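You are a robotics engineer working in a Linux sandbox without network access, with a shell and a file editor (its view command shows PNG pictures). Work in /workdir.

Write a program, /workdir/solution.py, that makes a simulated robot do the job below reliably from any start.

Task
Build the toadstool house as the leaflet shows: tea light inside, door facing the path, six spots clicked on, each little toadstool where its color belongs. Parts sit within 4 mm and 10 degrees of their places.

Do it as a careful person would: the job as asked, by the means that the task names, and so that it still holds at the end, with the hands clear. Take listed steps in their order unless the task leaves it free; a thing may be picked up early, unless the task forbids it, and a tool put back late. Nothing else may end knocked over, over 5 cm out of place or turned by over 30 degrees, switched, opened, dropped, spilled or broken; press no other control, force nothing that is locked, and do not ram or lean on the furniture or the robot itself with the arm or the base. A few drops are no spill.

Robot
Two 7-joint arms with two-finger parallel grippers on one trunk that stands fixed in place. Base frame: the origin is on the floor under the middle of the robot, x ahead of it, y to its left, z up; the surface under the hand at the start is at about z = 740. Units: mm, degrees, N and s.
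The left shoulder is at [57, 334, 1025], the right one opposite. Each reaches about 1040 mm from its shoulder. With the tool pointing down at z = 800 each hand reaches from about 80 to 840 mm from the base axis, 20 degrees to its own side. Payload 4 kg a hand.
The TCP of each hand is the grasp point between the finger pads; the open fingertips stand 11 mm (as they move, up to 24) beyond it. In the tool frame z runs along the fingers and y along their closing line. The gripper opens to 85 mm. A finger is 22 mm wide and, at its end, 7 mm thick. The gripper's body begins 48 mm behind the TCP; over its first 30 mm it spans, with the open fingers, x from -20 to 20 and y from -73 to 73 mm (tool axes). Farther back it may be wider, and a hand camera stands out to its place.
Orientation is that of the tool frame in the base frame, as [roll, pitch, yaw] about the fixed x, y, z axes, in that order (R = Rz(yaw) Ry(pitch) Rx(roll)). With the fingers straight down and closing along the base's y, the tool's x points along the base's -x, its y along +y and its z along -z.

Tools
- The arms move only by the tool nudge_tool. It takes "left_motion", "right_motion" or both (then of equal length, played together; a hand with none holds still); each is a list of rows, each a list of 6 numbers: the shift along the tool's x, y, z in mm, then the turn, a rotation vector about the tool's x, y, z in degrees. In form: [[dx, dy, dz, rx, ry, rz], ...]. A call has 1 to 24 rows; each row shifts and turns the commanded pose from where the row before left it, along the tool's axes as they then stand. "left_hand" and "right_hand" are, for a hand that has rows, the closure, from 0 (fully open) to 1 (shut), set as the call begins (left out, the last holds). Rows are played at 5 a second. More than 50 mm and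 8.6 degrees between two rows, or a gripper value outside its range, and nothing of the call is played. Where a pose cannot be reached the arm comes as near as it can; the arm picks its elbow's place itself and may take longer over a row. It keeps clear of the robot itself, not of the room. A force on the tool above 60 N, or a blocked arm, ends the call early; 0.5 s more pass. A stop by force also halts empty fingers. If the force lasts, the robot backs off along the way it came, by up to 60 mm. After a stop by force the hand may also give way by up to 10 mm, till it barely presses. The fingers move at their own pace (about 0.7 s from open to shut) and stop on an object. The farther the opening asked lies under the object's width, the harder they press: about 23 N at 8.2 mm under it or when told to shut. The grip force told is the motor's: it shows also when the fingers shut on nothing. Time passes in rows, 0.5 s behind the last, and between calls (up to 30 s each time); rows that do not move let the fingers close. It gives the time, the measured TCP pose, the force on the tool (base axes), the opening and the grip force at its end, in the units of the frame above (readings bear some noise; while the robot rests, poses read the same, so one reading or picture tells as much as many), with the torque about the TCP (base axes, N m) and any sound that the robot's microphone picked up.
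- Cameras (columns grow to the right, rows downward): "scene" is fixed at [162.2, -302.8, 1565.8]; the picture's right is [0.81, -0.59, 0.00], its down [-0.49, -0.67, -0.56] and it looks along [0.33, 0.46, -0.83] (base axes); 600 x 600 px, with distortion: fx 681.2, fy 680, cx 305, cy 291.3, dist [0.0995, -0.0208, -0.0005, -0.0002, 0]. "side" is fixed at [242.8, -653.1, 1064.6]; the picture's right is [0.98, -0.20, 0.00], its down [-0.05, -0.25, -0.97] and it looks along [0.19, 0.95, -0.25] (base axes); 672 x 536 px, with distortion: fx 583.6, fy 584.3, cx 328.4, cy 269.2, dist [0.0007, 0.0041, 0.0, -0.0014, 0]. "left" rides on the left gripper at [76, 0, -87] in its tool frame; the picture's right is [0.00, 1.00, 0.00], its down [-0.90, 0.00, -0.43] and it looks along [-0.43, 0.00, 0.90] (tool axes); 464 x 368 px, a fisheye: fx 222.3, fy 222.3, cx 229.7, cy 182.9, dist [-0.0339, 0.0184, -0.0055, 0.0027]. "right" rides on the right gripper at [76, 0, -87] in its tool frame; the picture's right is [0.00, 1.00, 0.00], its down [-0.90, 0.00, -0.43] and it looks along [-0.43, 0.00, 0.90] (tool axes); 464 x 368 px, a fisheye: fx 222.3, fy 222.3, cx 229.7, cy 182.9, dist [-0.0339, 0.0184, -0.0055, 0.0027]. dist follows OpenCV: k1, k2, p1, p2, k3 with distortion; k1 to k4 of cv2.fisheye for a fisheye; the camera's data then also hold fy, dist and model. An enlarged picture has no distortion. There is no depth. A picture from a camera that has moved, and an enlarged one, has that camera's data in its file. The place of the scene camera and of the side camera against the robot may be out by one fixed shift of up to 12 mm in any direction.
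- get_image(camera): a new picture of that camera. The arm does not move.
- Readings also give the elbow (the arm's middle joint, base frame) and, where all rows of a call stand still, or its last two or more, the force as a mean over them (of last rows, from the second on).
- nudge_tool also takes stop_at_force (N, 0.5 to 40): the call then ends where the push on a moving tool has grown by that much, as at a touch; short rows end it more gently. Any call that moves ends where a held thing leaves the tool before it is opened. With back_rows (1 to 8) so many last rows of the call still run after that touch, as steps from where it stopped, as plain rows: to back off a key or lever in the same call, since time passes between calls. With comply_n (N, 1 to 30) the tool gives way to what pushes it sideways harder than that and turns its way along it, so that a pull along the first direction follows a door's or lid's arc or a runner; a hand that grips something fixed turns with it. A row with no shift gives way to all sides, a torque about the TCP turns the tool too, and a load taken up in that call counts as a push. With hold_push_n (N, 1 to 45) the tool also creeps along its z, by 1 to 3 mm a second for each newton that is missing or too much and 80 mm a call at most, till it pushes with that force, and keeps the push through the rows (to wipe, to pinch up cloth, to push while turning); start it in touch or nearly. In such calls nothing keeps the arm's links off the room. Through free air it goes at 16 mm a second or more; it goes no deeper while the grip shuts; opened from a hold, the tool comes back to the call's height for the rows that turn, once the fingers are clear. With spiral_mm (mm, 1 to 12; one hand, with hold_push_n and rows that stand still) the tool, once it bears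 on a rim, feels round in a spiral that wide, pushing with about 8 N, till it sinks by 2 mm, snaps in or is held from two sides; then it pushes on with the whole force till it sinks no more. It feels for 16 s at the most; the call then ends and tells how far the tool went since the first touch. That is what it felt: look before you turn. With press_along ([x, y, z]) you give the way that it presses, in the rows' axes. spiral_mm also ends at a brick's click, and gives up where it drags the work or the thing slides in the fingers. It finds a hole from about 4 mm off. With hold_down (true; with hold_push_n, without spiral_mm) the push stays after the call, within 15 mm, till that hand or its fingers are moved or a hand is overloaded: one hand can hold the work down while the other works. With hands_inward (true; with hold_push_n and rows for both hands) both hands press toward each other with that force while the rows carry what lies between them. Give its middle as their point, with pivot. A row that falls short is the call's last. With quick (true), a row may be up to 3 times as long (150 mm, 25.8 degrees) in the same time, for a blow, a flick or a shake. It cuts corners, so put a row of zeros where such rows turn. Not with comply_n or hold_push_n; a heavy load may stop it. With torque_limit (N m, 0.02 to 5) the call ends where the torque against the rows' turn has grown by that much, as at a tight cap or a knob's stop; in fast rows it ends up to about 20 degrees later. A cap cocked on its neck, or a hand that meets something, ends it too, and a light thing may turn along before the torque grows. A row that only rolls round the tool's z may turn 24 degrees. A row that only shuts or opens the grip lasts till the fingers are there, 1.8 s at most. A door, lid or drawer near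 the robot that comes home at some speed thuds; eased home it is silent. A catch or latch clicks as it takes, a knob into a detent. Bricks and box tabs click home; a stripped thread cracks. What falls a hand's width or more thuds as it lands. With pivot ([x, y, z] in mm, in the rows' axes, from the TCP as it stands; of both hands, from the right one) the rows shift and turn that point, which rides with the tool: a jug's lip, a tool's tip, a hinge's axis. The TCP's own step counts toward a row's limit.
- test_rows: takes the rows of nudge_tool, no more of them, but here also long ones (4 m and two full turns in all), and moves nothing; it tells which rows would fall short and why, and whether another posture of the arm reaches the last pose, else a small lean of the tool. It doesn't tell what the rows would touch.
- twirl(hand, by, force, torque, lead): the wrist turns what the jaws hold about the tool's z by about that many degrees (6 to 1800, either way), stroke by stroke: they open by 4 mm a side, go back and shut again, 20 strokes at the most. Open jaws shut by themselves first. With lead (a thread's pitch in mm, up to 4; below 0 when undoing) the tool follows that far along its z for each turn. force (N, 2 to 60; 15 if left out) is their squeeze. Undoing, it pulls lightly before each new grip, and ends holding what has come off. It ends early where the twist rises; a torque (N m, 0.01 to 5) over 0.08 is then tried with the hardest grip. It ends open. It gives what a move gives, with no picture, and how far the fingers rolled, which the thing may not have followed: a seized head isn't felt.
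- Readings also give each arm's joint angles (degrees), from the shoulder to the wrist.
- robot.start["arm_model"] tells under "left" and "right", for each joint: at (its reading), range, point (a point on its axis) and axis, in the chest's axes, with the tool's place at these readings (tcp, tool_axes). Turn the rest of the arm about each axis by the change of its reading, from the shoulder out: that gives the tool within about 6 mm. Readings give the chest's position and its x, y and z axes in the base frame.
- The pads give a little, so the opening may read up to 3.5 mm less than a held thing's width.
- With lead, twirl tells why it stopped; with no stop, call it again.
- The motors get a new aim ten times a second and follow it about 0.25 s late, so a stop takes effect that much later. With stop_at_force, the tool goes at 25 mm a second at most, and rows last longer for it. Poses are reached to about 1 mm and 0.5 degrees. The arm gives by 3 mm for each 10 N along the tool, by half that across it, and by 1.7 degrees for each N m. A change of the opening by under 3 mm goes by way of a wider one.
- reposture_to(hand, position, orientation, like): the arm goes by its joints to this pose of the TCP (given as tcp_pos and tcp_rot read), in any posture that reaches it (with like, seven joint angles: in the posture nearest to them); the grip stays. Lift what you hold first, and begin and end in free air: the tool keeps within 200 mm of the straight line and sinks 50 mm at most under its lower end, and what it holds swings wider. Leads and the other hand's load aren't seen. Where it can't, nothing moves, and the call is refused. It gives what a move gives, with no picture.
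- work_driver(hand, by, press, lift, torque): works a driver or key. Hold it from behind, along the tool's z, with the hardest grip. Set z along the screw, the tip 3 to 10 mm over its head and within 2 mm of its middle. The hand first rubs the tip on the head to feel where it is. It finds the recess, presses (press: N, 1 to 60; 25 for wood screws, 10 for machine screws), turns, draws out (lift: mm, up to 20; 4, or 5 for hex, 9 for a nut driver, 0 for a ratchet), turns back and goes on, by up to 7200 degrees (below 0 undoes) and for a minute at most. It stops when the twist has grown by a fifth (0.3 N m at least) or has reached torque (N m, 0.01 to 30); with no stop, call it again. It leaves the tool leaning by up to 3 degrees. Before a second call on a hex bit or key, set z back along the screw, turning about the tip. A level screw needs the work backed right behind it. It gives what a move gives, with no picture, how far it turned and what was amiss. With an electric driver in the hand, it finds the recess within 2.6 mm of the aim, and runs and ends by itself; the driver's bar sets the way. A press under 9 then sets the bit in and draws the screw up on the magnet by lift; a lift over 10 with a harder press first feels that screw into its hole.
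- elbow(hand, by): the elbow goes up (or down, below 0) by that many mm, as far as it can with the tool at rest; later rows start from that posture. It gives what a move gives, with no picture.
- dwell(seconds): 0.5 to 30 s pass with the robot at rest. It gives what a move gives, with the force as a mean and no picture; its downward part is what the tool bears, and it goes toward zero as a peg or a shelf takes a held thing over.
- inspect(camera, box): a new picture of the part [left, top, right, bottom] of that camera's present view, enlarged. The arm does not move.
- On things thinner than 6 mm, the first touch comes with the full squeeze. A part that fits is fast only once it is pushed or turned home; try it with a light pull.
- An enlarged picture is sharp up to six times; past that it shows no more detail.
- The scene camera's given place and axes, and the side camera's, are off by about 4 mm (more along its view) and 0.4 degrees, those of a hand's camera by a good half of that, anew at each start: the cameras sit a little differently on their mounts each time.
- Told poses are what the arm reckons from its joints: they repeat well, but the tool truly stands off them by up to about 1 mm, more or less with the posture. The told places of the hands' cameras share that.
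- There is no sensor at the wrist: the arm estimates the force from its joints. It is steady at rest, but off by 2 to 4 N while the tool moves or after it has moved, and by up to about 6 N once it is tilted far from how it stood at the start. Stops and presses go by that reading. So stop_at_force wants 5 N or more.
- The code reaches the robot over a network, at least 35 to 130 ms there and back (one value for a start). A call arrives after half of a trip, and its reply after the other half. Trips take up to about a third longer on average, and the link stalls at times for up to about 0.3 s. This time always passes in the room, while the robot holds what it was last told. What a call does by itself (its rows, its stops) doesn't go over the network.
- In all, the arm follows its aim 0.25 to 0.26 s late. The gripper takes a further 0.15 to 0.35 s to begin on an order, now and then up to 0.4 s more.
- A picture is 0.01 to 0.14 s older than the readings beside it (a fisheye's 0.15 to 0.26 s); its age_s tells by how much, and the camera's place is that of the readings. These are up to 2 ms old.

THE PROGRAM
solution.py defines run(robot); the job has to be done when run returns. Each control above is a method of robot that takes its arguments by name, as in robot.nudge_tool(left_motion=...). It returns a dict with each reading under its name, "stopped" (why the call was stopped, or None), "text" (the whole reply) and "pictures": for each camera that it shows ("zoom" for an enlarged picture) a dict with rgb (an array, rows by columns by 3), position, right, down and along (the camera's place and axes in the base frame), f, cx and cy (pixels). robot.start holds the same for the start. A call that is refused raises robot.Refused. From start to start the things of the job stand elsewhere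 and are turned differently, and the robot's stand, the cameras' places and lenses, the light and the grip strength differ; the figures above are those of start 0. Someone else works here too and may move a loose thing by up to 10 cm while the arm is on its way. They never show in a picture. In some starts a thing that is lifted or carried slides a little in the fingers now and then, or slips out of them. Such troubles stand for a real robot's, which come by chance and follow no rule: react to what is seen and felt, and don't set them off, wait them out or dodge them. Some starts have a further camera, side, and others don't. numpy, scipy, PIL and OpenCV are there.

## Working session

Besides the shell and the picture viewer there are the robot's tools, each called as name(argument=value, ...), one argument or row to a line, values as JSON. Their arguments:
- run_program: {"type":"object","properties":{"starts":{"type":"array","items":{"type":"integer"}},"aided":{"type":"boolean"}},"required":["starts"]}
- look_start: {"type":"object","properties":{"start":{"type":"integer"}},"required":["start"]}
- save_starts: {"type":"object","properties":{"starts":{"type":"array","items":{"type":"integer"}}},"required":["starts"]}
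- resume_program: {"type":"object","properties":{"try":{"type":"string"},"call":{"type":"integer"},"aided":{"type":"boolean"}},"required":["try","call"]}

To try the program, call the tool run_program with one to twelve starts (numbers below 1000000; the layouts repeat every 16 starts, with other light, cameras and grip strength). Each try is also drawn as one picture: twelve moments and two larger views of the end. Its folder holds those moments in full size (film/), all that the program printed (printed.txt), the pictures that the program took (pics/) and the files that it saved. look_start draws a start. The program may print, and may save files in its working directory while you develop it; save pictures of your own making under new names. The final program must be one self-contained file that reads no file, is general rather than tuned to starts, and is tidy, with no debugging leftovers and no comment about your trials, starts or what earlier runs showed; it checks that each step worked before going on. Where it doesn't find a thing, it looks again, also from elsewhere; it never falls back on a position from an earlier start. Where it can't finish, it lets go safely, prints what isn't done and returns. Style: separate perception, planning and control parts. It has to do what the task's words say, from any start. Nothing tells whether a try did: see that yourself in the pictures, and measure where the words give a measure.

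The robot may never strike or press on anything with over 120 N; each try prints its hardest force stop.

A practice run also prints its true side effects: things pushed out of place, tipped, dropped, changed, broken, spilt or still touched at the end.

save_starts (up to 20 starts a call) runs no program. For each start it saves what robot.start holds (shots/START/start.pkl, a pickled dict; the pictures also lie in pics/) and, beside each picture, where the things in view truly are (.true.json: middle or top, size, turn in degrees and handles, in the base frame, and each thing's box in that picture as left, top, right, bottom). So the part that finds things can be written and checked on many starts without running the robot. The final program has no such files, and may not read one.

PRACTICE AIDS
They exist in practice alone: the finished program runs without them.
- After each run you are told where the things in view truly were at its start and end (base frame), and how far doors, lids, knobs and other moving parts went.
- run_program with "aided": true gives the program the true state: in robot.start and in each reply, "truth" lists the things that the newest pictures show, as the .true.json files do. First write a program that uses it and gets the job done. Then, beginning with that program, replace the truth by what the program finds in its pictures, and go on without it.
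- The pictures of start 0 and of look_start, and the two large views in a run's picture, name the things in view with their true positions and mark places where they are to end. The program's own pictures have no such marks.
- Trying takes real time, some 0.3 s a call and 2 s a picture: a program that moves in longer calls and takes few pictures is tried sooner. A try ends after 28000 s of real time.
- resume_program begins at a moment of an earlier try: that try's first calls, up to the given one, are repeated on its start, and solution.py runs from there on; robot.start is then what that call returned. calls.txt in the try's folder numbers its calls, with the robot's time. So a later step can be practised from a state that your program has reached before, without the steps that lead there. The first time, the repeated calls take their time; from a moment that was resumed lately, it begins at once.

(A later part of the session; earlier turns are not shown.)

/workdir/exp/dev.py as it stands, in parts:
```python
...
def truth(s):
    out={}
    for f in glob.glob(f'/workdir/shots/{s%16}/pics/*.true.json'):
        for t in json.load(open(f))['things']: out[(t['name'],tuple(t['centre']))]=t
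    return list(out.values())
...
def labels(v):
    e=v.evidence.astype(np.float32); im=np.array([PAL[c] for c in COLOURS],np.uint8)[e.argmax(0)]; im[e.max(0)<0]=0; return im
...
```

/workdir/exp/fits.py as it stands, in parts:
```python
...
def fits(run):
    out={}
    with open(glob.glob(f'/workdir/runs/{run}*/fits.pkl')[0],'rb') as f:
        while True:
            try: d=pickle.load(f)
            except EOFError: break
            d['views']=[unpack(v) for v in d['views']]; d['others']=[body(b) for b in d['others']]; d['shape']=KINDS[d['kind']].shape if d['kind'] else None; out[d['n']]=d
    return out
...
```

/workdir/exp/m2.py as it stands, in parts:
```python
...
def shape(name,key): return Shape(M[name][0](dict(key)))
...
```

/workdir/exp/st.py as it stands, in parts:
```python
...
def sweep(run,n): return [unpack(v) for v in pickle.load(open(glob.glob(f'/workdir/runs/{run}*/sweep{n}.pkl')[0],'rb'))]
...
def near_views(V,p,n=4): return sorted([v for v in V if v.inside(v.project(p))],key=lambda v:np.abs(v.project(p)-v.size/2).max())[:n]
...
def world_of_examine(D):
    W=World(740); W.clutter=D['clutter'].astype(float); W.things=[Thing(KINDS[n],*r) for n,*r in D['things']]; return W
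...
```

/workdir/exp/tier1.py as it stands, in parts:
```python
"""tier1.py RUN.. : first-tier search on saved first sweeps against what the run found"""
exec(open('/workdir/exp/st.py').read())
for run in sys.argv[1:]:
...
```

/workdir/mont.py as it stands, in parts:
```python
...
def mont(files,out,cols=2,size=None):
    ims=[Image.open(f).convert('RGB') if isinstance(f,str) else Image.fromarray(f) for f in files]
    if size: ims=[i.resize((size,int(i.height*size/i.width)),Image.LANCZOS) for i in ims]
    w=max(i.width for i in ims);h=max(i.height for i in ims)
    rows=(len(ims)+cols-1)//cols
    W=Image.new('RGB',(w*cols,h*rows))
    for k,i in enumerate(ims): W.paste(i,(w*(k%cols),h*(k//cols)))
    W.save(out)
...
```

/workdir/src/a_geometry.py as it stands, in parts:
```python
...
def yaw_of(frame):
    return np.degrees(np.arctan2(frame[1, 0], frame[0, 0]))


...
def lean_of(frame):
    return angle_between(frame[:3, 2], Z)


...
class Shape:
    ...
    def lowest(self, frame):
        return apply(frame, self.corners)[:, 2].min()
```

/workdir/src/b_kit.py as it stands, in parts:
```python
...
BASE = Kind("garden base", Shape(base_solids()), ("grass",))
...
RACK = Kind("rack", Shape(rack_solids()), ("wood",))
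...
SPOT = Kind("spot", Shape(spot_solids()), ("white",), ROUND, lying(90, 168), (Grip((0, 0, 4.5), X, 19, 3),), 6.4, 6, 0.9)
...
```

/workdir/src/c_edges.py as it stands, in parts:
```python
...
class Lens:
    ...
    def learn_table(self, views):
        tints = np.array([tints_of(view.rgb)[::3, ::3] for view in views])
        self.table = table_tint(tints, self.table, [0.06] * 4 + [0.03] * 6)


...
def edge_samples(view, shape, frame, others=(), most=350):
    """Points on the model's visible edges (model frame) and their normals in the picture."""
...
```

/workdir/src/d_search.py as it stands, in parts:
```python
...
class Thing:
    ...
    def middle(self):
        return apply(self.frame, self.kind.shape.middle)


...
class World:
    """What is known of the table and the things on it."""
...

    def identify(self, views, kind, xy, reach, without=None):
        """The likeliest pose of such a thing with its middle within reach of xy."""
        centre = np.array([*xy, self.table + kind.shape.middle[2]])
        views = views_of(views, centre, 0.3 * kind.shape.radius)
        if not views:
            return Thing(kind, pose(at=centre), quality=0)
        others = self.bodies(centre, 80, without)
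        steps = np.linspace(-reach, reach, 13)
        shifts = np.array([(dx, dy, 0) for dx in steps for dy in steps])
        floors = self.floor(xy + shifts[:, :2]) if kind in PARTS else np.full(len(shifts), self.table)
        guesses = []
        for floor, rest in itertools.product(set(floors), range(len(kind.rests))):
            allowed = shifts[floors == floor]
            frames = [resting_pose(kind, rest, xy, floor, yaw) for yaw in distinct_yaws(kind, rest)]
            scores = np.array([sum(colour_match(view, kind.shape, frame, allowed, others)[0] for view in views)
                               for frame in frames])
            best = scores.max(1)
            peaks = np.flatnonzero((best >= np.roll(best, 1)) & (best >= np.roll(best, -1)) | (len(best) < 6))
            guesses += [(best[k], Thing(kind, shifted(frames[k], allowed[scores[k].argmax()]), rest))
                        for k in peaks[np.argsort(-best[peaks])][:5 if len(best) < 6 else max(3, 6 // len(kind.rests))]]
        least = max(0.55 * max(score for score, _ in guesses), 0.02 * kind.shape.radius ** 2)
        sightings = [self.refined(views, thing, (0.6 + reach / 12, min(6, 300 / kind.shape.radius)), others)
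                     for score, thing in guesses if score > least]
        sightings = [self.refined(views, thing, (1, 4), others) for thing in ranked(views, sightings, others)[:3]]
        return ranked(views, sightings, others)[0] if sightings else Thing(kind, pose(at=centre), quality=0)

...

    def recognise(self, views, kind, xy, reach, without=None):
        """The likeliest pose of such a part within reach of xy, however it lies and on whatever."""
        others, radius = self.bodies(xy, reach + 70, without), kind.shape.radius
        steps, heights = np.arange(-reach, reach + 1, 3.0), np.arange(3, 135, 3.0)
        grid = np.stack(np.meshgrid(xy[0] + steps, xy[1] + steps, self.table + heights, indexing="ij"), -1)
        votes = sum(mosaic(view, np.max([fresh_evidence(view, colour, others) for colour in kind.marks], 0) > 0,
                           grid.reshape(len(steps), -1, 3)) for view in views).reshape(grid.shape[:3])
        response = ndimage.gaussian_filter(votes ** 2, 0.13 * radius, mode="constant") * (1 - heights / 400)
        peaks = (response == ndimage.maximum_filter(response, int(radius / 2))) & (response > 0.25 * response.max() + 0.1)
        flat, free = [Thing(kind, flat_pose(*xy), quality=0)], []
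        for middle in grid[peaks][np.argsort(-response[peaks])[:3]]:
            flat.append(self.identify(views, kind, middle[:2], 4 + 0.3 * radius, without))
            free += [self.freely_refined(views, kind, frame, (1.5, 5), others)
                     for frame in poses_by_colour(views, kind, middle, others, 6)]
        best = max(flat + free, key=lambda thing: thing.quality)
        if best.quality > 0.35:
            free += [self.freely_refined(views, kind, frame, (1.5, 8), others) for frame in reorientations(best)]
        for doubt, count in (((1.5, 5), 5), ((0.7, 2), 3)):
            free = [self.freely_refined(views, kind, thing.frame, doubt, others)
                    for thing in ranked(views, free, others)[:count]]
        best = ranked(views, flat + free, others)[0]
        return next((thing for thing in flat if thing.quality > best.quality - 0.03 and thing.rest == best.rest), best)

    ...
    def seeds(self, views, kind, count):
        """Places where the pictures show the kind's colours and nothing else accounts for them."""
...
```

View /tmp/o.png

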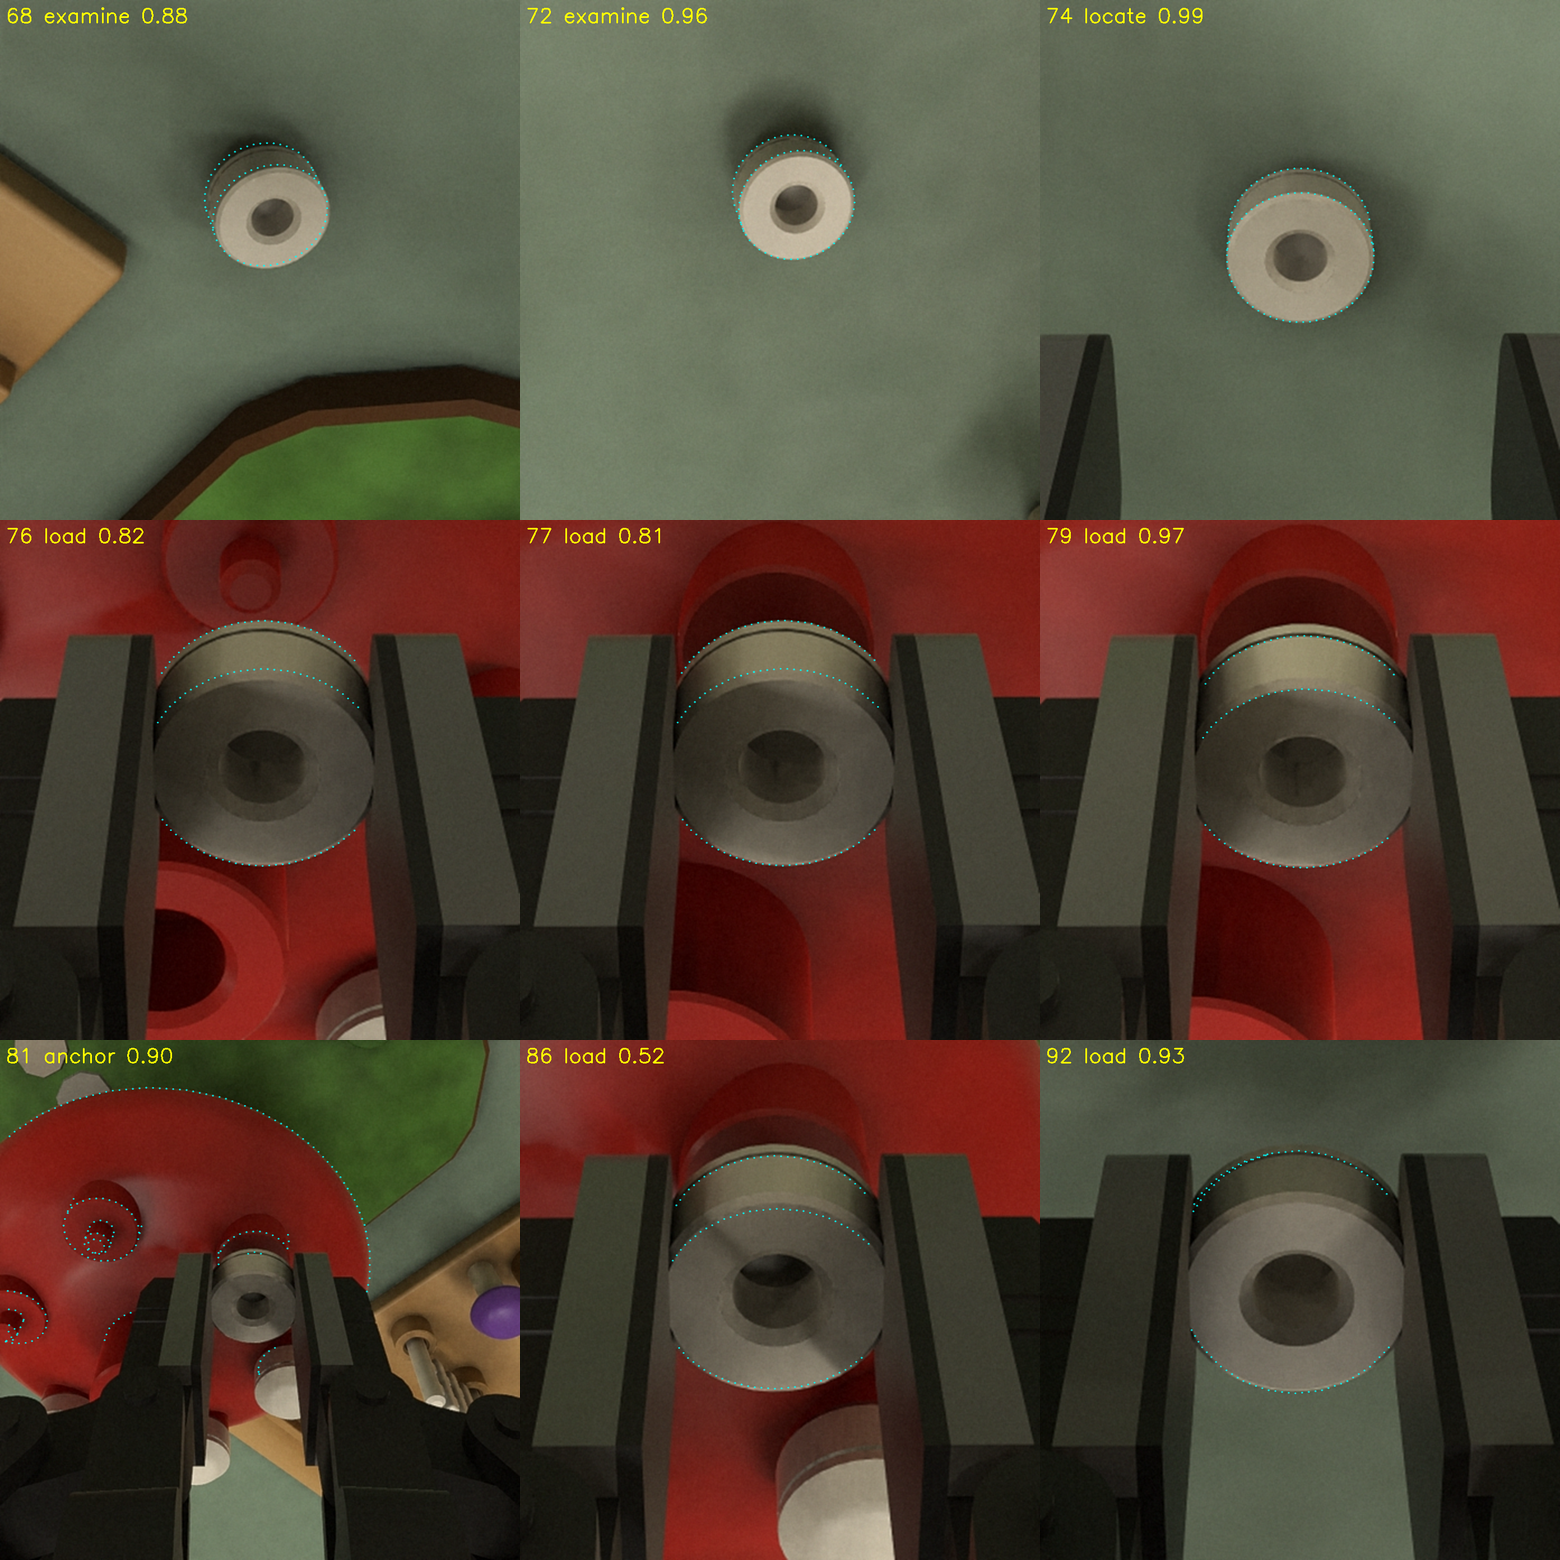

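```bash
cd /workdir; cat exp/st.py; cat exp/dev.py; cat src/c_edges.py
```

```text
exec(open('/workdir/exp/fits.py').read().split("if __name__")[0])
class FakeArm:
    def __init__(s,side,m,t):
        s.side=side; s.shoulder=np.array([57.,334. if side=='left' else -334.,1025.]); s.hand=s.aim=pose(DOWN,(330,1.6*s.shoulder[1],1050)); s.lens=Lens(m,t); s.parked=True; s.refused=[]; s.load=None; s.width=85
def state(run,n):
    s=pickle.load(open(glob.glob(f'/workdir/runs/{run}*/state{n}.pkl')[0],'rb')); W=World(740); W.clutter=s['clutter']
    W.things=[Thing(KINDS[n],*r) for n,*r in s['things']]
    return W,[FakeArm(side,a[0],a[1]) for side,a in zip(('left','right'),s['arms'])]
def sweep(run,n): return [unpack(v) for v in pickle.load(open(glob.glob(f'/workdir/runs/{run}*/sweep{n}.pkl')[0],'rb'))]
def hmap(W,path='/tmp/h.png'):
    o=Obstacles(W); im=cv2.applyColorMap(np.clip((o.layers[1]-739)*3,0,255).astype(np.uint8)[::-1,::-1].copy(),cv2.COLORMAP_TURBO); cv2.imwrite(path,im); return im[...,::-1]
def near_views(V,p,n=4): return sorted([v for v in V if v.inside(v.project(p))],key=lambda v:np.abs(v.project(p)-v.size/2).max())[:n]
def d(p): return p and (p.arm.side,round(p.cost),p.grasp.width,round(p.grasp.cost),float(p.opening),int(angle_between(p.taking[:3,2],-Z)),int(angle_between(p.leaving[:3,2],-Z)),p.retreat.round())
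def why(A,o,t,n=8):
    R=[]; ev=o.near_eaves(t.middle)
    for g in grasps_of(t.kind):
        H=equivalents(t.kind,t.frame)@g.hand; c=np.min([pose_costs(a,H,.15) for a in A],0); ok=(angle_between(H[:,:3,2],-Z)<68)&(np.abs(H[:,2,1])<.6)
        P,room=hand_points(g.width,g.width+5)
        for k in np.flatnonzero(ok):
            pl=apply(H[k],P); cells=o.cells(pl); tops=o.layers[1][cells]
            if ev: tops=np.where(pl[:,2]<o.roof[2,3]+3.5,o.layers_under_roof[1][cells],tops)
            need=tops+room-pl[:,2]; j=need.argmax()
            R.append((round(float(need[j]),1),g.width,round(g.cost),round(float(c[k])) if np.isfinite(c[k]) else None,int(angle_between(H[k,:3,2],-Z)),round(float(H[k,2,1]),2),P[j].round(),round(float(tops[j]))))
    for w in sorted({r[1] for r in R}):
        for r in sorted([r for r in R if r[1]==w],key=lambda r:r[0])[:n]: print(r)
def world_of_examine(D):
    W=World(740); W.clutter=D['clutter'].astype(float); W.things=[Thing(KINDS[n],*r) for n,*r in D['things']]; return W
def first_world(run):
    W,A=state(run,min(int(f.split('state')[-1][:-4]) for f in glob.glob(f'/workdir/runs/{run}*/state*.pkl'))); V=sweep(run,42)
    for v in V:
        a=min(A,key=lambda a:np.linalg.norm(a.lens.mount[:3,3]-v.lens.mount[:3,3])+1000*((v.hand[1,3]>100)!=(a.side=='left'))); v.lens=a.lens
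    return W,A,V
import sys,pickle,glob,json,time; sys.path.insert(0,'/workdir')
for _f in sorted(glob.glob('/workdir/src/[a-y]_*.py')): exec(compile(open(_f).read(),_f,'exec'))
from mont import mont
np.set_printoptions(precision=2,suppress=True,linewidth=170)
def overlay(view,bodies,sc=2):
    im=cv2.resize(view.rgb,None,fx=sc,fy=sc,interpolation=cv2.INTER_CUBIC)
    for k,(shape,frame) in enumerate(bodies):
        P=edge_samples(view,shape,frame,bodies[:k]+bodies[k+1:],1500)[0]
        for p in view.project(apply(frame,P)): cv2.circle(im,tuple(np.round(((p+.5)*sc-.5)*8).astype(int)),5,(0,255,255),-1,cv2.LINE_AA,3)
    return im
def truth(s):
    out={}
    for f in glob.glob(f'/workdir/shots/{s%16}/pics/*.true.json'):
        for t in json.load(open(f))['things']: out[(t['name'],tuple(t['centre']))]=t
    return list(out.values())
NAMES={'garden base':BASE,'battery tea light':TEA_LIGHT,'house wall':WALL,'door panel':DOOR,'window panel':WINDOW,'toadstool roof':ROOF,'chimney':CHIMNEY}
def kind_of(t):
    n=t['name']
    if n in NAMES: return NAMES[n]
    if n=='little toadstool': return TOADSTOOLS[{46:'orange',40:'yellow',36:'purple'}[int(t['size'][2])]]
    if 'spot' in n: return SPOT
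    if 'fence' in n: return FENCE
    if 'rack' in n and abs(t['size'][0]-169)<40 and abs(t['size'][1]-201)<10: return RACK
def true_frame(t): return flat_pose(t['centre'][0],t['centre'][1],t['foot_top_z'][0],t['yaw'])
def load(s): return pickle.load(open(f'/workdir/runs/006_start{s}/collect.pkl','rb'))
STARTS=(0,1,5,6,9,10,11,15)
PAL=dict(table=(90,110,90),wood=(200,150,90),grass=(40,160,30),white=(255,255,255),stone=(170,170,200),slate=(60,60,110),beige=(255,220,170),pane=(255,120,200),brown=(110,50,10),blue=(0,80,255),red=(220,0,0),orange=(255,128,0),yellow=(255,255,0),purple=(150,0,220))
def labels(v):
    e=v.evidence.astype(np.float32); im=np.array([PAL[c] for c in COLOURS],np.uint8)[e.argmax(0)]; im[e.max(0)<0]=0; return im
def compare(W,s):
    out=[]
    for t in truth(s):
        k=kind_of(t); c=np.array(t['centre'])
        m=min(W.of(k),key=lambda h:np.linalg.norm(h.middle-c),default=None)
        if m is None: out.append('MISSING '+k.name); continue
        d=m.middle-c; dy=wrap(yaw_of(m.frame)-t['yaw'],360/k.symmetry) if k.symmetry!=ROUND and t['tilt']<1 else 0
        if np.linalg.norm(d[:2])>3 or abs(dy)>6 or abs(lean_of(m.frame)-t['tilt'])>8: out.append('%s d=%s yaw %.0f lean %.0f/%.0f'%(k.name,d,dy,lean_of(m.frame),t['tilt']))
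    return out
def corr(c): return pose(turn(c[3:]),c[:3])
CAL=pickle.load(open('/workdir/exp/cal.pkl','rb'))
def sv(s):
    D=[d for d in load(s) if d['name']=='survey']; V=[]
    for side in ('left','right'):
        E=[d for d in D if d['side']==side]; lens=Lens(E[0]['mount']@corr(CAL[s,side][0]) if (s,side) in CAL else E[0]['mount'])
        W=[View(d['pic'],lens,d['T'],[(hand_shape(85),d['T'])]) for d in E]; lens.learn_table(W); V+=W
    return V
def world_of(s,verbose=False):
    import io,contextlib
    V=sv(s); W=World(740); buf=io.StringIO()
    with contextlib.redirect_stdout(sys.stdout if verbose else buf):
        for k in (BASE,RACK): W.search(V,k)
        for k,lens in ((BASE,V[0].lens),(RACK,V[-1].lens)):
            th=W.of(k)[0]
            if s not in (0,5,10): th.frame,rms=calibrate(lens,[v for v in V if v.lens is lens and v.inside(v.project(th.middle),-30)],k.shape,th.frame); th.frame[2,3]=740
            th.frame=W.refined([v for v in V if v.lens is lens],th,(1,1),[]).frame
        W.map_clutter(V)
        for k in PARTS:
            t=time.time(); W.search(V,k); print(' %.0fs '%(time.time()-t),end='')
        W.map_clutter(V)
    pickle.dump((W.table,W.clutter,[(t.kind.name,t.frame,t.rest) for t in W.things]),open(f'/tmp/world{s}.pkl','wb'))
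    return W
def crop(im,view,p,r,sc=1):
    c=view.project(p)*sc; h=r*view.scale(p)*sc
    M=np.array([[140/h,0,140-c[0]*140/h],[0,140/h,140-c[1]*140/h]]); return cv2.warpAffine(im,M,(280,280),flags=cv2.INTER_LINEAR)
# =============================================================================
# Perception: pictures, and fitting a model to their edges
# =============================================================================

# Colours against the table's: mean and spread of log(red/green), log(blue/green), log(brightness).
TINTS = {"table": ((0, -0.01, -0.15), (0.028, 0.04, 0.4)),
         "wood": ((0.37, -0.36, -0.15), (0.06, 0.085, 0.4)),
         "grass": ((-0.24, -0.57, -0.55), (0.06, 0.11, 0.4)),
         "white": ((0.13, 0.05, 0.25), (0.04, 0.06, 0.35)),
         "stone": ((0.13, 0.04, 0.0), (0.04, 0.06, 0.3)),
         "slate": ((0.14, 0.03, -0.55), (0.035, 0.05, 0.27)),
         "beige": ((0.17, -0.11, -0.2), (0.05, 0.09, 0.5)),
         "brown": ((0.6, -0.4, -1.2), (0.13, 0.15, 0.45)),
         "blue": ((-0.3, 0.55, -0.85), (0.2, 0.22, 0.4)),
         "pane": ((0.17, -0.55, -0.2), (0.07, 0.25, 0.4)),
         "red": ((1.1, 0, -0.55), (0.3, 0.11, 0.35)),
         "orange": ((0.66, -0.9, -0.35), (0.09, 0.3, 0.3)),
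         "yellow": ((0.29, -1.3, -0.25), (0.08, 0.4, 0.3)),
         "purple": ((0.5, 0.78, -0.3), (0.12, 0.17, 0.3))}
COLOURS = sorted(TINTS)
GROUNDS = ("table", "wood", "grass")


def tints_of(rgb):
    red, green, blue = cv2.split(np.log(cv2.GaussianBlur(rgb.astype(np.float32), (0, 0), 1.0) + 4))
    return np.dstack([red - green, blue - green, (red + green + blue) / 3])


def table_tint(tints, guess, widths):
    """The commonest bright tint near a guess, and its brightness."""
    tints = tints.reshape(-1, 3)[::7]
    tints = tints[tints[:, 2] > 4.3] if np.any(tints[:, 2] > 4.3) else tints
    for width in widths:
        weights = np.exp(-0.5 * np.sum((tints[:, :2] - guess[:2]) ** 2, 1) / width ** 2)
        guess = (weights @ tints + 100 * np.asarray(guess)) / (weights.sum() + 100)
    return guess


@dataclass
class Lens:
    """What is known of a hand's camera: its pose on the hand and how it renders the table."""
    mount: np.ndarray
    table: tuple = (-0.07, -0.19, 5.0)

    def learn_table(self, views):
        tints = np.array([tints_of(view.rgb)[::3, ::3] for view in views])
        self.table = table_tint(tints, self.table, [0.06] * 4 + [0.03] * 6)


class View:
    """One undistorted picture, the pose of the hand that took it and what is in its way."""

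    def __init__(self, picture, lens, hand, screens=()):
        self.rgb, self.lens, self.hand, self.screens = picture["rgb"], lens, hand, list(screens)
        self.f, self.centre = picture["f"], np.array([picture["cx"], picture["cy"]])
        self.size = np.array(self.rgb.shape[1::-1])

    @property
    def camera(self):
        return self.hand @ self.lens.mount

    @property
    def eye(self):
        return self.camera[:3, 3]

    def tone(self):
        return cv2.GaussianBlur(np.log(self.rgb.astype(np.float32) + 25), (0, 0), 0.8)

    def evidence(self):
        """For each colour and pixel: from -1 (it is not that colour) to 1 (it is)."""
        tints = tints_of(self.rgb)
        tints -= table_tint(tints, self.lens.table, [0.025] * 4)
        likelihood = {}
        for colour, (mean, spread) in TINTS.items():
            distance = np.sum(((tints - np.float32(mean)) / np.float32(spread)) ** 2, 2)
            likelihood[colour] = -0.5 * distance - np.float32(np.log(np.prod(spread)))
        odds = [likelihood[colour] - np.max([likelihood[g] for g in GROUNDS if g != colour], 0).clip(1)
                for colour in COLOURS]
        return np.tanh(np.array(odds) / 2).astype(np.float16)

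    def shows(self, colours):
        return np.max([self.evidence[COLOURS.index(colour)] for colour in colours], 0) > 0

    def project(self, points):
        camera = self.camera
        local = (points - camera[:3, 3]) @ camera[:3, :3]
        return self.centre + self.f * local[..., :2] / np.maximum(local[..., 2:], 1.0)

    def inside(self, pixels, margin=0):
        return np.all((pixels >= margin) & (pixels <= self.size - 1 - margin), axis=-1)

    def scale(self, point):
        """Pixels per mm at that point."""
        return self.f / max((point - self.eye) @ self.camera[:3, 2], 1.0)

    def outline_mask(self, bodies, grow=0.0):
        """The pixels that these bodies (shape, frame) cover, grown by some mm."""
        mask = np.zeros(self.rgb.shape[:2], np.uint8)
        for shape, frame in bodies:
            for solid in shape.solids:
                corners = apply(frame, solid.rings.reshape(-1, 3))
                hull = cv2.convexHull(np.round(self.project(corners)).astype(np.int32))
                cv2.fillConvexPoly(mask, hull, 1)
                if grow:
                    cv2.polylines(mask, [hull], True, 1, int(np.clip(2 * grow * self.scale(corners[0]), 1, 40)))
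        return mask > 0


def hidden(eye, points, bodies, slack=0.6):
    """Which points are screened from the eye by one of the bodies (shape, frame)."""
    rays = points - eye
    lengths = np.linalg.norm(rays, axis=1)
    result = np.zeros(len(points), bool)
    for shape, frame in bodies:
        to_middle = apply(frame, shape.middle) - eye
        near = np.flatnonzero(~result & (np.linalg.norm(np.cross(rays, to_middle), axis=1) < shape.radius * lengths))
        if not len(near):
            continue
        corners = shape.triangles - apply(inverse(frame), eye)
        facing = np.sum(shape.area_vectors * corners[:, 0], 1) < 0
        corners, normals = corners[facing], shape.area_vectors[facing]
        direction = (rays[near] @ frame[:3, :3]).astype(np.float32)
        sides = np.cross(corners, np.roll(corners, -1, 1)).astype(np.float32)
        ray, face = np.nonzero((direction @ sides[:, 0].T < 0) & (direction @ sides[:, 1].T < 0)
                               & (direction @ sides[:, 2].T < 0))
        share = np.sum(normals[face] * corners[face, 0], 1) / np.sum(normals[face] * direction[ray], 1)
        result[near[ray[(1 - share) * lengths[near[ray]] > slack]]] = True
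    return result


def edge_samples(view, shape, frame, others=(), most=350):
    """Points on the model's visible edges (model frame) and their normals in the picture."""
    eye = apply(inverse(frame), view.eye)
    facing = np.einsum("nkj,nj->nk", shape.edge_normals, eye - shape.edges[:, 0]) > 0
    edges = shape.edges[(facing[:, 0] != facing[:, 1]) | (shape.sharp & facing[:, 0])]
    ends = view.project(apply(frame, edges))
    lengths = np.linalg.norm(ends[:, 1] - ends[:, 0], axis=1).clip(1e-6, 3000)
    run = np.cumsum(lengths)
    marks = np.arange(1.0, run[-1], 3.0)
    which = np.searchsorted(run, marks)
    share = 1 - (run[which] - marks) / lengths[which]
    points = edges[which, 0] + share[:, None] * (edges[which, 1] - edges[which, 0])
    kept = np.flatnonzero(view.inside(view.project(apply(frame, points)), 4))
    kept = kept[::len(kept) // (2 * most) + 1]
    kept = kept[~hidden(view.eye, apply(frame, points[kept]), [*view.screens, (shape, frame), *others])]
    along = unit(ends[which[kept], 1] - ends[which[kept], 0])
    return points[kept], np.c_[-along[:, 1], along[:, 0]]


def edge_profiles(view, pixels, normals, reach):
    """The picture's contrast along each normal, from -reach to reach pixels."""
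    if not len(pixels):
        return np.zeros((0, 2 * reach + 1))
    steps = np.arange(-reach - 1, reach + 2)
    grid = (pixels[:, None] + steps[None, :, None] * normals[:, None]).astype(np.float32)
    along = np.c_[-normals[:, 1], normals[:, 0]].astype(np.float32)[:, None]
    tone = sum(cv2.remap(view.tone, grid + k * along, None, cv2.INTER_LINEAR, borderMode=cv2.BORDER_REPLICATE)
               for k in (-1.5, 0, 1.5)) / 3
    return np.linalg.norm(tone[:, 2:] - tone[:, :-2], axis=2)


def nearest_peaks(profiles, width):
    """For each profile the offset and the strength (0 to 1) of the likeliest edge."""
    reach = profiles.shape[1] // 2
    a, b, c = profiles[:, :-2], profiles[:, 1:-1], profiles[:, 2:]
    offsets = np.arange(1 - reach, reach) + np.clip(0.5 * (a - c) / np.minimum(a - 2 * b + c, -1e-6), -1, 1)
    strength = np.where((b >= a) & (b > c) & (b > 0.035), b / (b + 0.1), 0)
    best = np.arange(len(b)), (strength * np.exp(-0.5 * (offsets / width) ** 2)).argmax(1)
    return offsets[best], strength[best]


@dataclass
class Fit:
    frame: np.ndarray
    support: float              # share of the model's edges that the pictures bear out
    samples: int


GUESSES = np.vstack([np.zeros(6), np.random.default_rng(0).normal(size=(2500, 6))])


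def fit_edges(views, shape, frame, spread, axes=None, others=()):
    """Moves a model till its edges lie on those of the pictures.

    spread holds the doubt (mm, degrees) along and about the axes, by default the room's
    axes through the model's origin.
    """
    axes = pose(at=frame[:3, 3]) if axes is None else axes
    spread, motion = np.array(spread, float), np.zeros(6)

    def moved(by):
        return axes @ small_motion(by) @ inverse(axes) @ frame

    def measure(samples, reach):
        profiles, slopes = [], []
        nudged = [moved(motion + 0.01 * step) for step in np.eye(6)]
        for view, (points, normals) in zip(views, samples):
            pixels = view.project(apply(moved(motion), points))
            profiles.append(edge_profiles(view, pixels, normals, reach))
            slopes.append(np.stack([np.sum((view.project(apply(f, points)) - pixels) * normals, 1) / 0.01
                                    for f in nudged], 1))
        return np.vstack(profiles), np.vstack(slopes)

    def sample():
        return [edge_samples(view, shape, moved(motion), others) for view in views]

    samples = sample()
    if sum(len(points) for points, _ in samples) < 12:
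        return Fit(frame, 0.0, 0)
    profiles, slopes = measure(samples, 45)
    thinned = slice(None, None, len(profiles) // 400 + 1)
    strength = ndimage.gaussian_filter1d(profiles[thinned] / (profiles[thinned] + 0.15), 1.2, axis=1)
    for narrowing in (1.0, 0.3):
        guesses = motion + GUESSES * spread * narrowing
        columns = np.clip(np.round(guesses @ slopes[thinned].T).astype(int) + 45, 0, 90)
        merit = strength[np.arange(len(strength)), columns].mean(1) - 0.003 * np.sum((guesses / spread) ** 2, 1)
        motion = guesses[merit.argmax()]
    for widths in ((3.0, 2.0), (1.6, 1.3, 1.1, 1.1)):
        samples = sample()
        for width in widths:
            profiles, slopes = measure(samples, 9)
            offsets, strength = nearest_peaks(profiles, width)
            weights = strength / (1 + (offsets / width) ** 2) ** 2 / 6
            motion = motion + np.linalg.solve(slopes.T @ (slopes * weights[:, None]) + np.diag(spread ** -2.0),
                                              slopes.T @ (weights * offsets) - motion / spread ** 2)
    borne = np.minimum(strength / 0.5, 1) * (np.abs(offsets) < 1.6)
    return Fit(moved(motion), borne.sum() / max(len(borne), 1), len(borne))


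def calibrate(lens, views, shape, frame):
    """Corrects the camera's pose on the hand so that views of one thing from all sides agree.

    Returns the thing's pose and by how many mm the views still disagree.
    """
    told, first = lens.mount, frame
    marks = np.array([(x, y, shape.middle[2]) for x in (-80, 0, 80) for y in (-80, 0, 80)])
    prior = np.array([2, 2, 4, 0.2, 0.2, 0.2, 9, 9, 1.5, 0.03, 0.03, 5])

    def poses(by):
        return told @ small_motion(by[:6]), first @ small_motion(by[6:])

    def errors(by):
        mount, place = poses(by)
        misses = [apply(inverse(view.hand @ mount) @ place, marks) - seen for view, seen in zip(views, sightings)]
        return np.r_[np.ravel(misses) / 0.7, by / prior]

    def fitted(view, along):
        axes = pose(view.camera[:3, :3], frame[:3, 3])
        return fit_edges([view], shape, shifted(frame, along * axes[:3, 2]), (doubt, doubt, doubt, 0.25, 0.25, 0.7), axes)

    solution = np.zeros(12)
    for doubt, depths in ((2.5, (-8, -4, 0, 4, 8)), (1.5, (-3, 0, 3)), (0.8, (0,))):
        fits = [max((fitted(view, depth) for depth in depths), key=lambda fit: fit.support) for view in views]
        sightings = [apply(inverse(view.camera) @ fit.frame, marks) for view, fit in zip(views, fits)]
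        solution = optimize.least_squares(errors, solution, loss="soft_l1").x
        lens.mount, frame = poses(solution)
    return frame, 0.7 * np.sqrt(np.mean(errors(solution)[:-12] ** 2))
```

```bash
cd /workdir; cat > /tmp/t1.py <<'E'
exec(open('/workdir/exp/st.py').read())
F=fits('014_start31')
_r=ranked
def ranked(views,s,others):
    out=_r(views,s,others)
    if len(s)>4 and sys._getframe(1).f_code.co_name=='recognise' and len(s)<8:
        print('  ',[(round(float(t.quality),2),t.rest,int(lean_of(t.frame)),round(float(t.kind.shape.lowest(t.frame)-740),1),sum(len(edge_samples(view, *t.body, others, 3000)[0]) for view in views)) for t in out])
    return out
for n in (68,72):
    D=F[n]; W=world_of_examine(D); t=W.recognise(D['views'],SPOT,D['xy'],D['reach']); print(n,t.quality,t.rest,t.middle)
    i=W.identify(D['views'],SPOT,t.middle[:2],5); print('  identify',i.quality,i.rest,i.middle)
# base
V=sweep('014_start31',42)
for side,vs in (('r',V[:9]),('l',V[9:])):
    L=vs[0].lens
    for v in vs: v.lens=L
    L.learn_table(vs); print(side,L.table)
W=World(740)
for k in (BASE,RACK):
    for xy in W.seeds(V,k,4):
        t=W.identify(V,k,xy,6+.2*k.shape.radius); print(k.name,xy,t.quality,t.middle,yaw_of(t.frame))
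print([ (t['centre'],t['yaw']) for t in truth(31) if 'base' in t['name']])
E
OMP_NUM_THREADS=1 python3 /tmp/t1.py
```

```text
   [(0.88, 0, 12, 2.3, 646), (0.88, 0, 12, 2.3, 645), (0.78, 2, 167, 0.1, 1011), (0.77, 2, 166, 0.0, 1009), (0.76, 2, 167, 0.1, 1006)]
   [(0.88, 0, 12, 2.3, 646), (0.88, 0, 12, 2.3, 646), (0.78, 2, 166, 0.0, 1015), (0.76, 2, 168, 0.3, 1015), (0.0, 0, 0, -740.0, 0)]
68 0.8818921519336924 0 [525.23  27.56 750.25]
  identify 0.7643164522591944 2 [526.06  27.33 746.17]
   [(0.96, 0, 12, 2.3, 644), (0.96, 0, 12, 2.3, 644), (0.85, 2, 167, -0.1, 1004), (0.95, 0, 12, 2.3, 645), (0.85, 2, 167, -0.1, 1006)]
   [(0.96, 0, 12, 2.3, 645), (0.96, 0, 12, 2.3, 644), (0.85, 2, 167, -0.1, 1004), (0.85, 2, 167, -0.0, 1005), (0.0, 0, 0, -740.0, 0)]
72 0.9555863258743008 0 [458.99 -23.43 750.28]
  identify 0.8521162729687733 2 [459.49 -22.62 745.85]
r [-0.08 -0.19  4.76]
l [-0.09 -0.19  4.69]
garden base [594. 158.] 0.4221296481939929 [627.07 155.75 751.2 ] -150.97190191640556
garden base [872.  10.] 0 [872.   10.  762.5] 0.0
rack [642. -66.] 0.7362341219430785 [652.7  -66.53 750.05] -88.85992711230055
rack [ 482. -348.] 0.27384874181826624 [ 479.59 -381.12  750.06] -0.04450388950631747
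rack [ 658. -352.] 0 [ 658.  -352.   760.2] 0.0
rack [610. 598.] 0 [610.  598.  760.2] 0.0
[([640.0, 159.0, 751.0], -177.0)]
```

```bash
cd /workdir; cat > /tmp/t1.py <<'E'
exec(open('/workdir/exp/st.py').read())
V=sweep('014_start31',42)
for side,vs in (('r',V[:9]),('l',V[9:])):
    L=vs[0].lens
    for v in vs: v.lens=L
    L.learn_table(vs)
p=np.array([640,159,750.]); vs=near_views(V,p,4)
mont([v.rgb for v in vs]+[labels(v) for v in vs],'/tmp/o.png',4,400)
W=World(740); t=W.identify(V,BASE,np.array([627.,156]),36); print(t.quality,t.middle,yaw_of(t.frame))
E
OMP_NUM_THREADS=1 python3 /tmp/t1.py
```

```text
0.7676512661800783 [639.44 159.03 750.73] -176.311696907346
```

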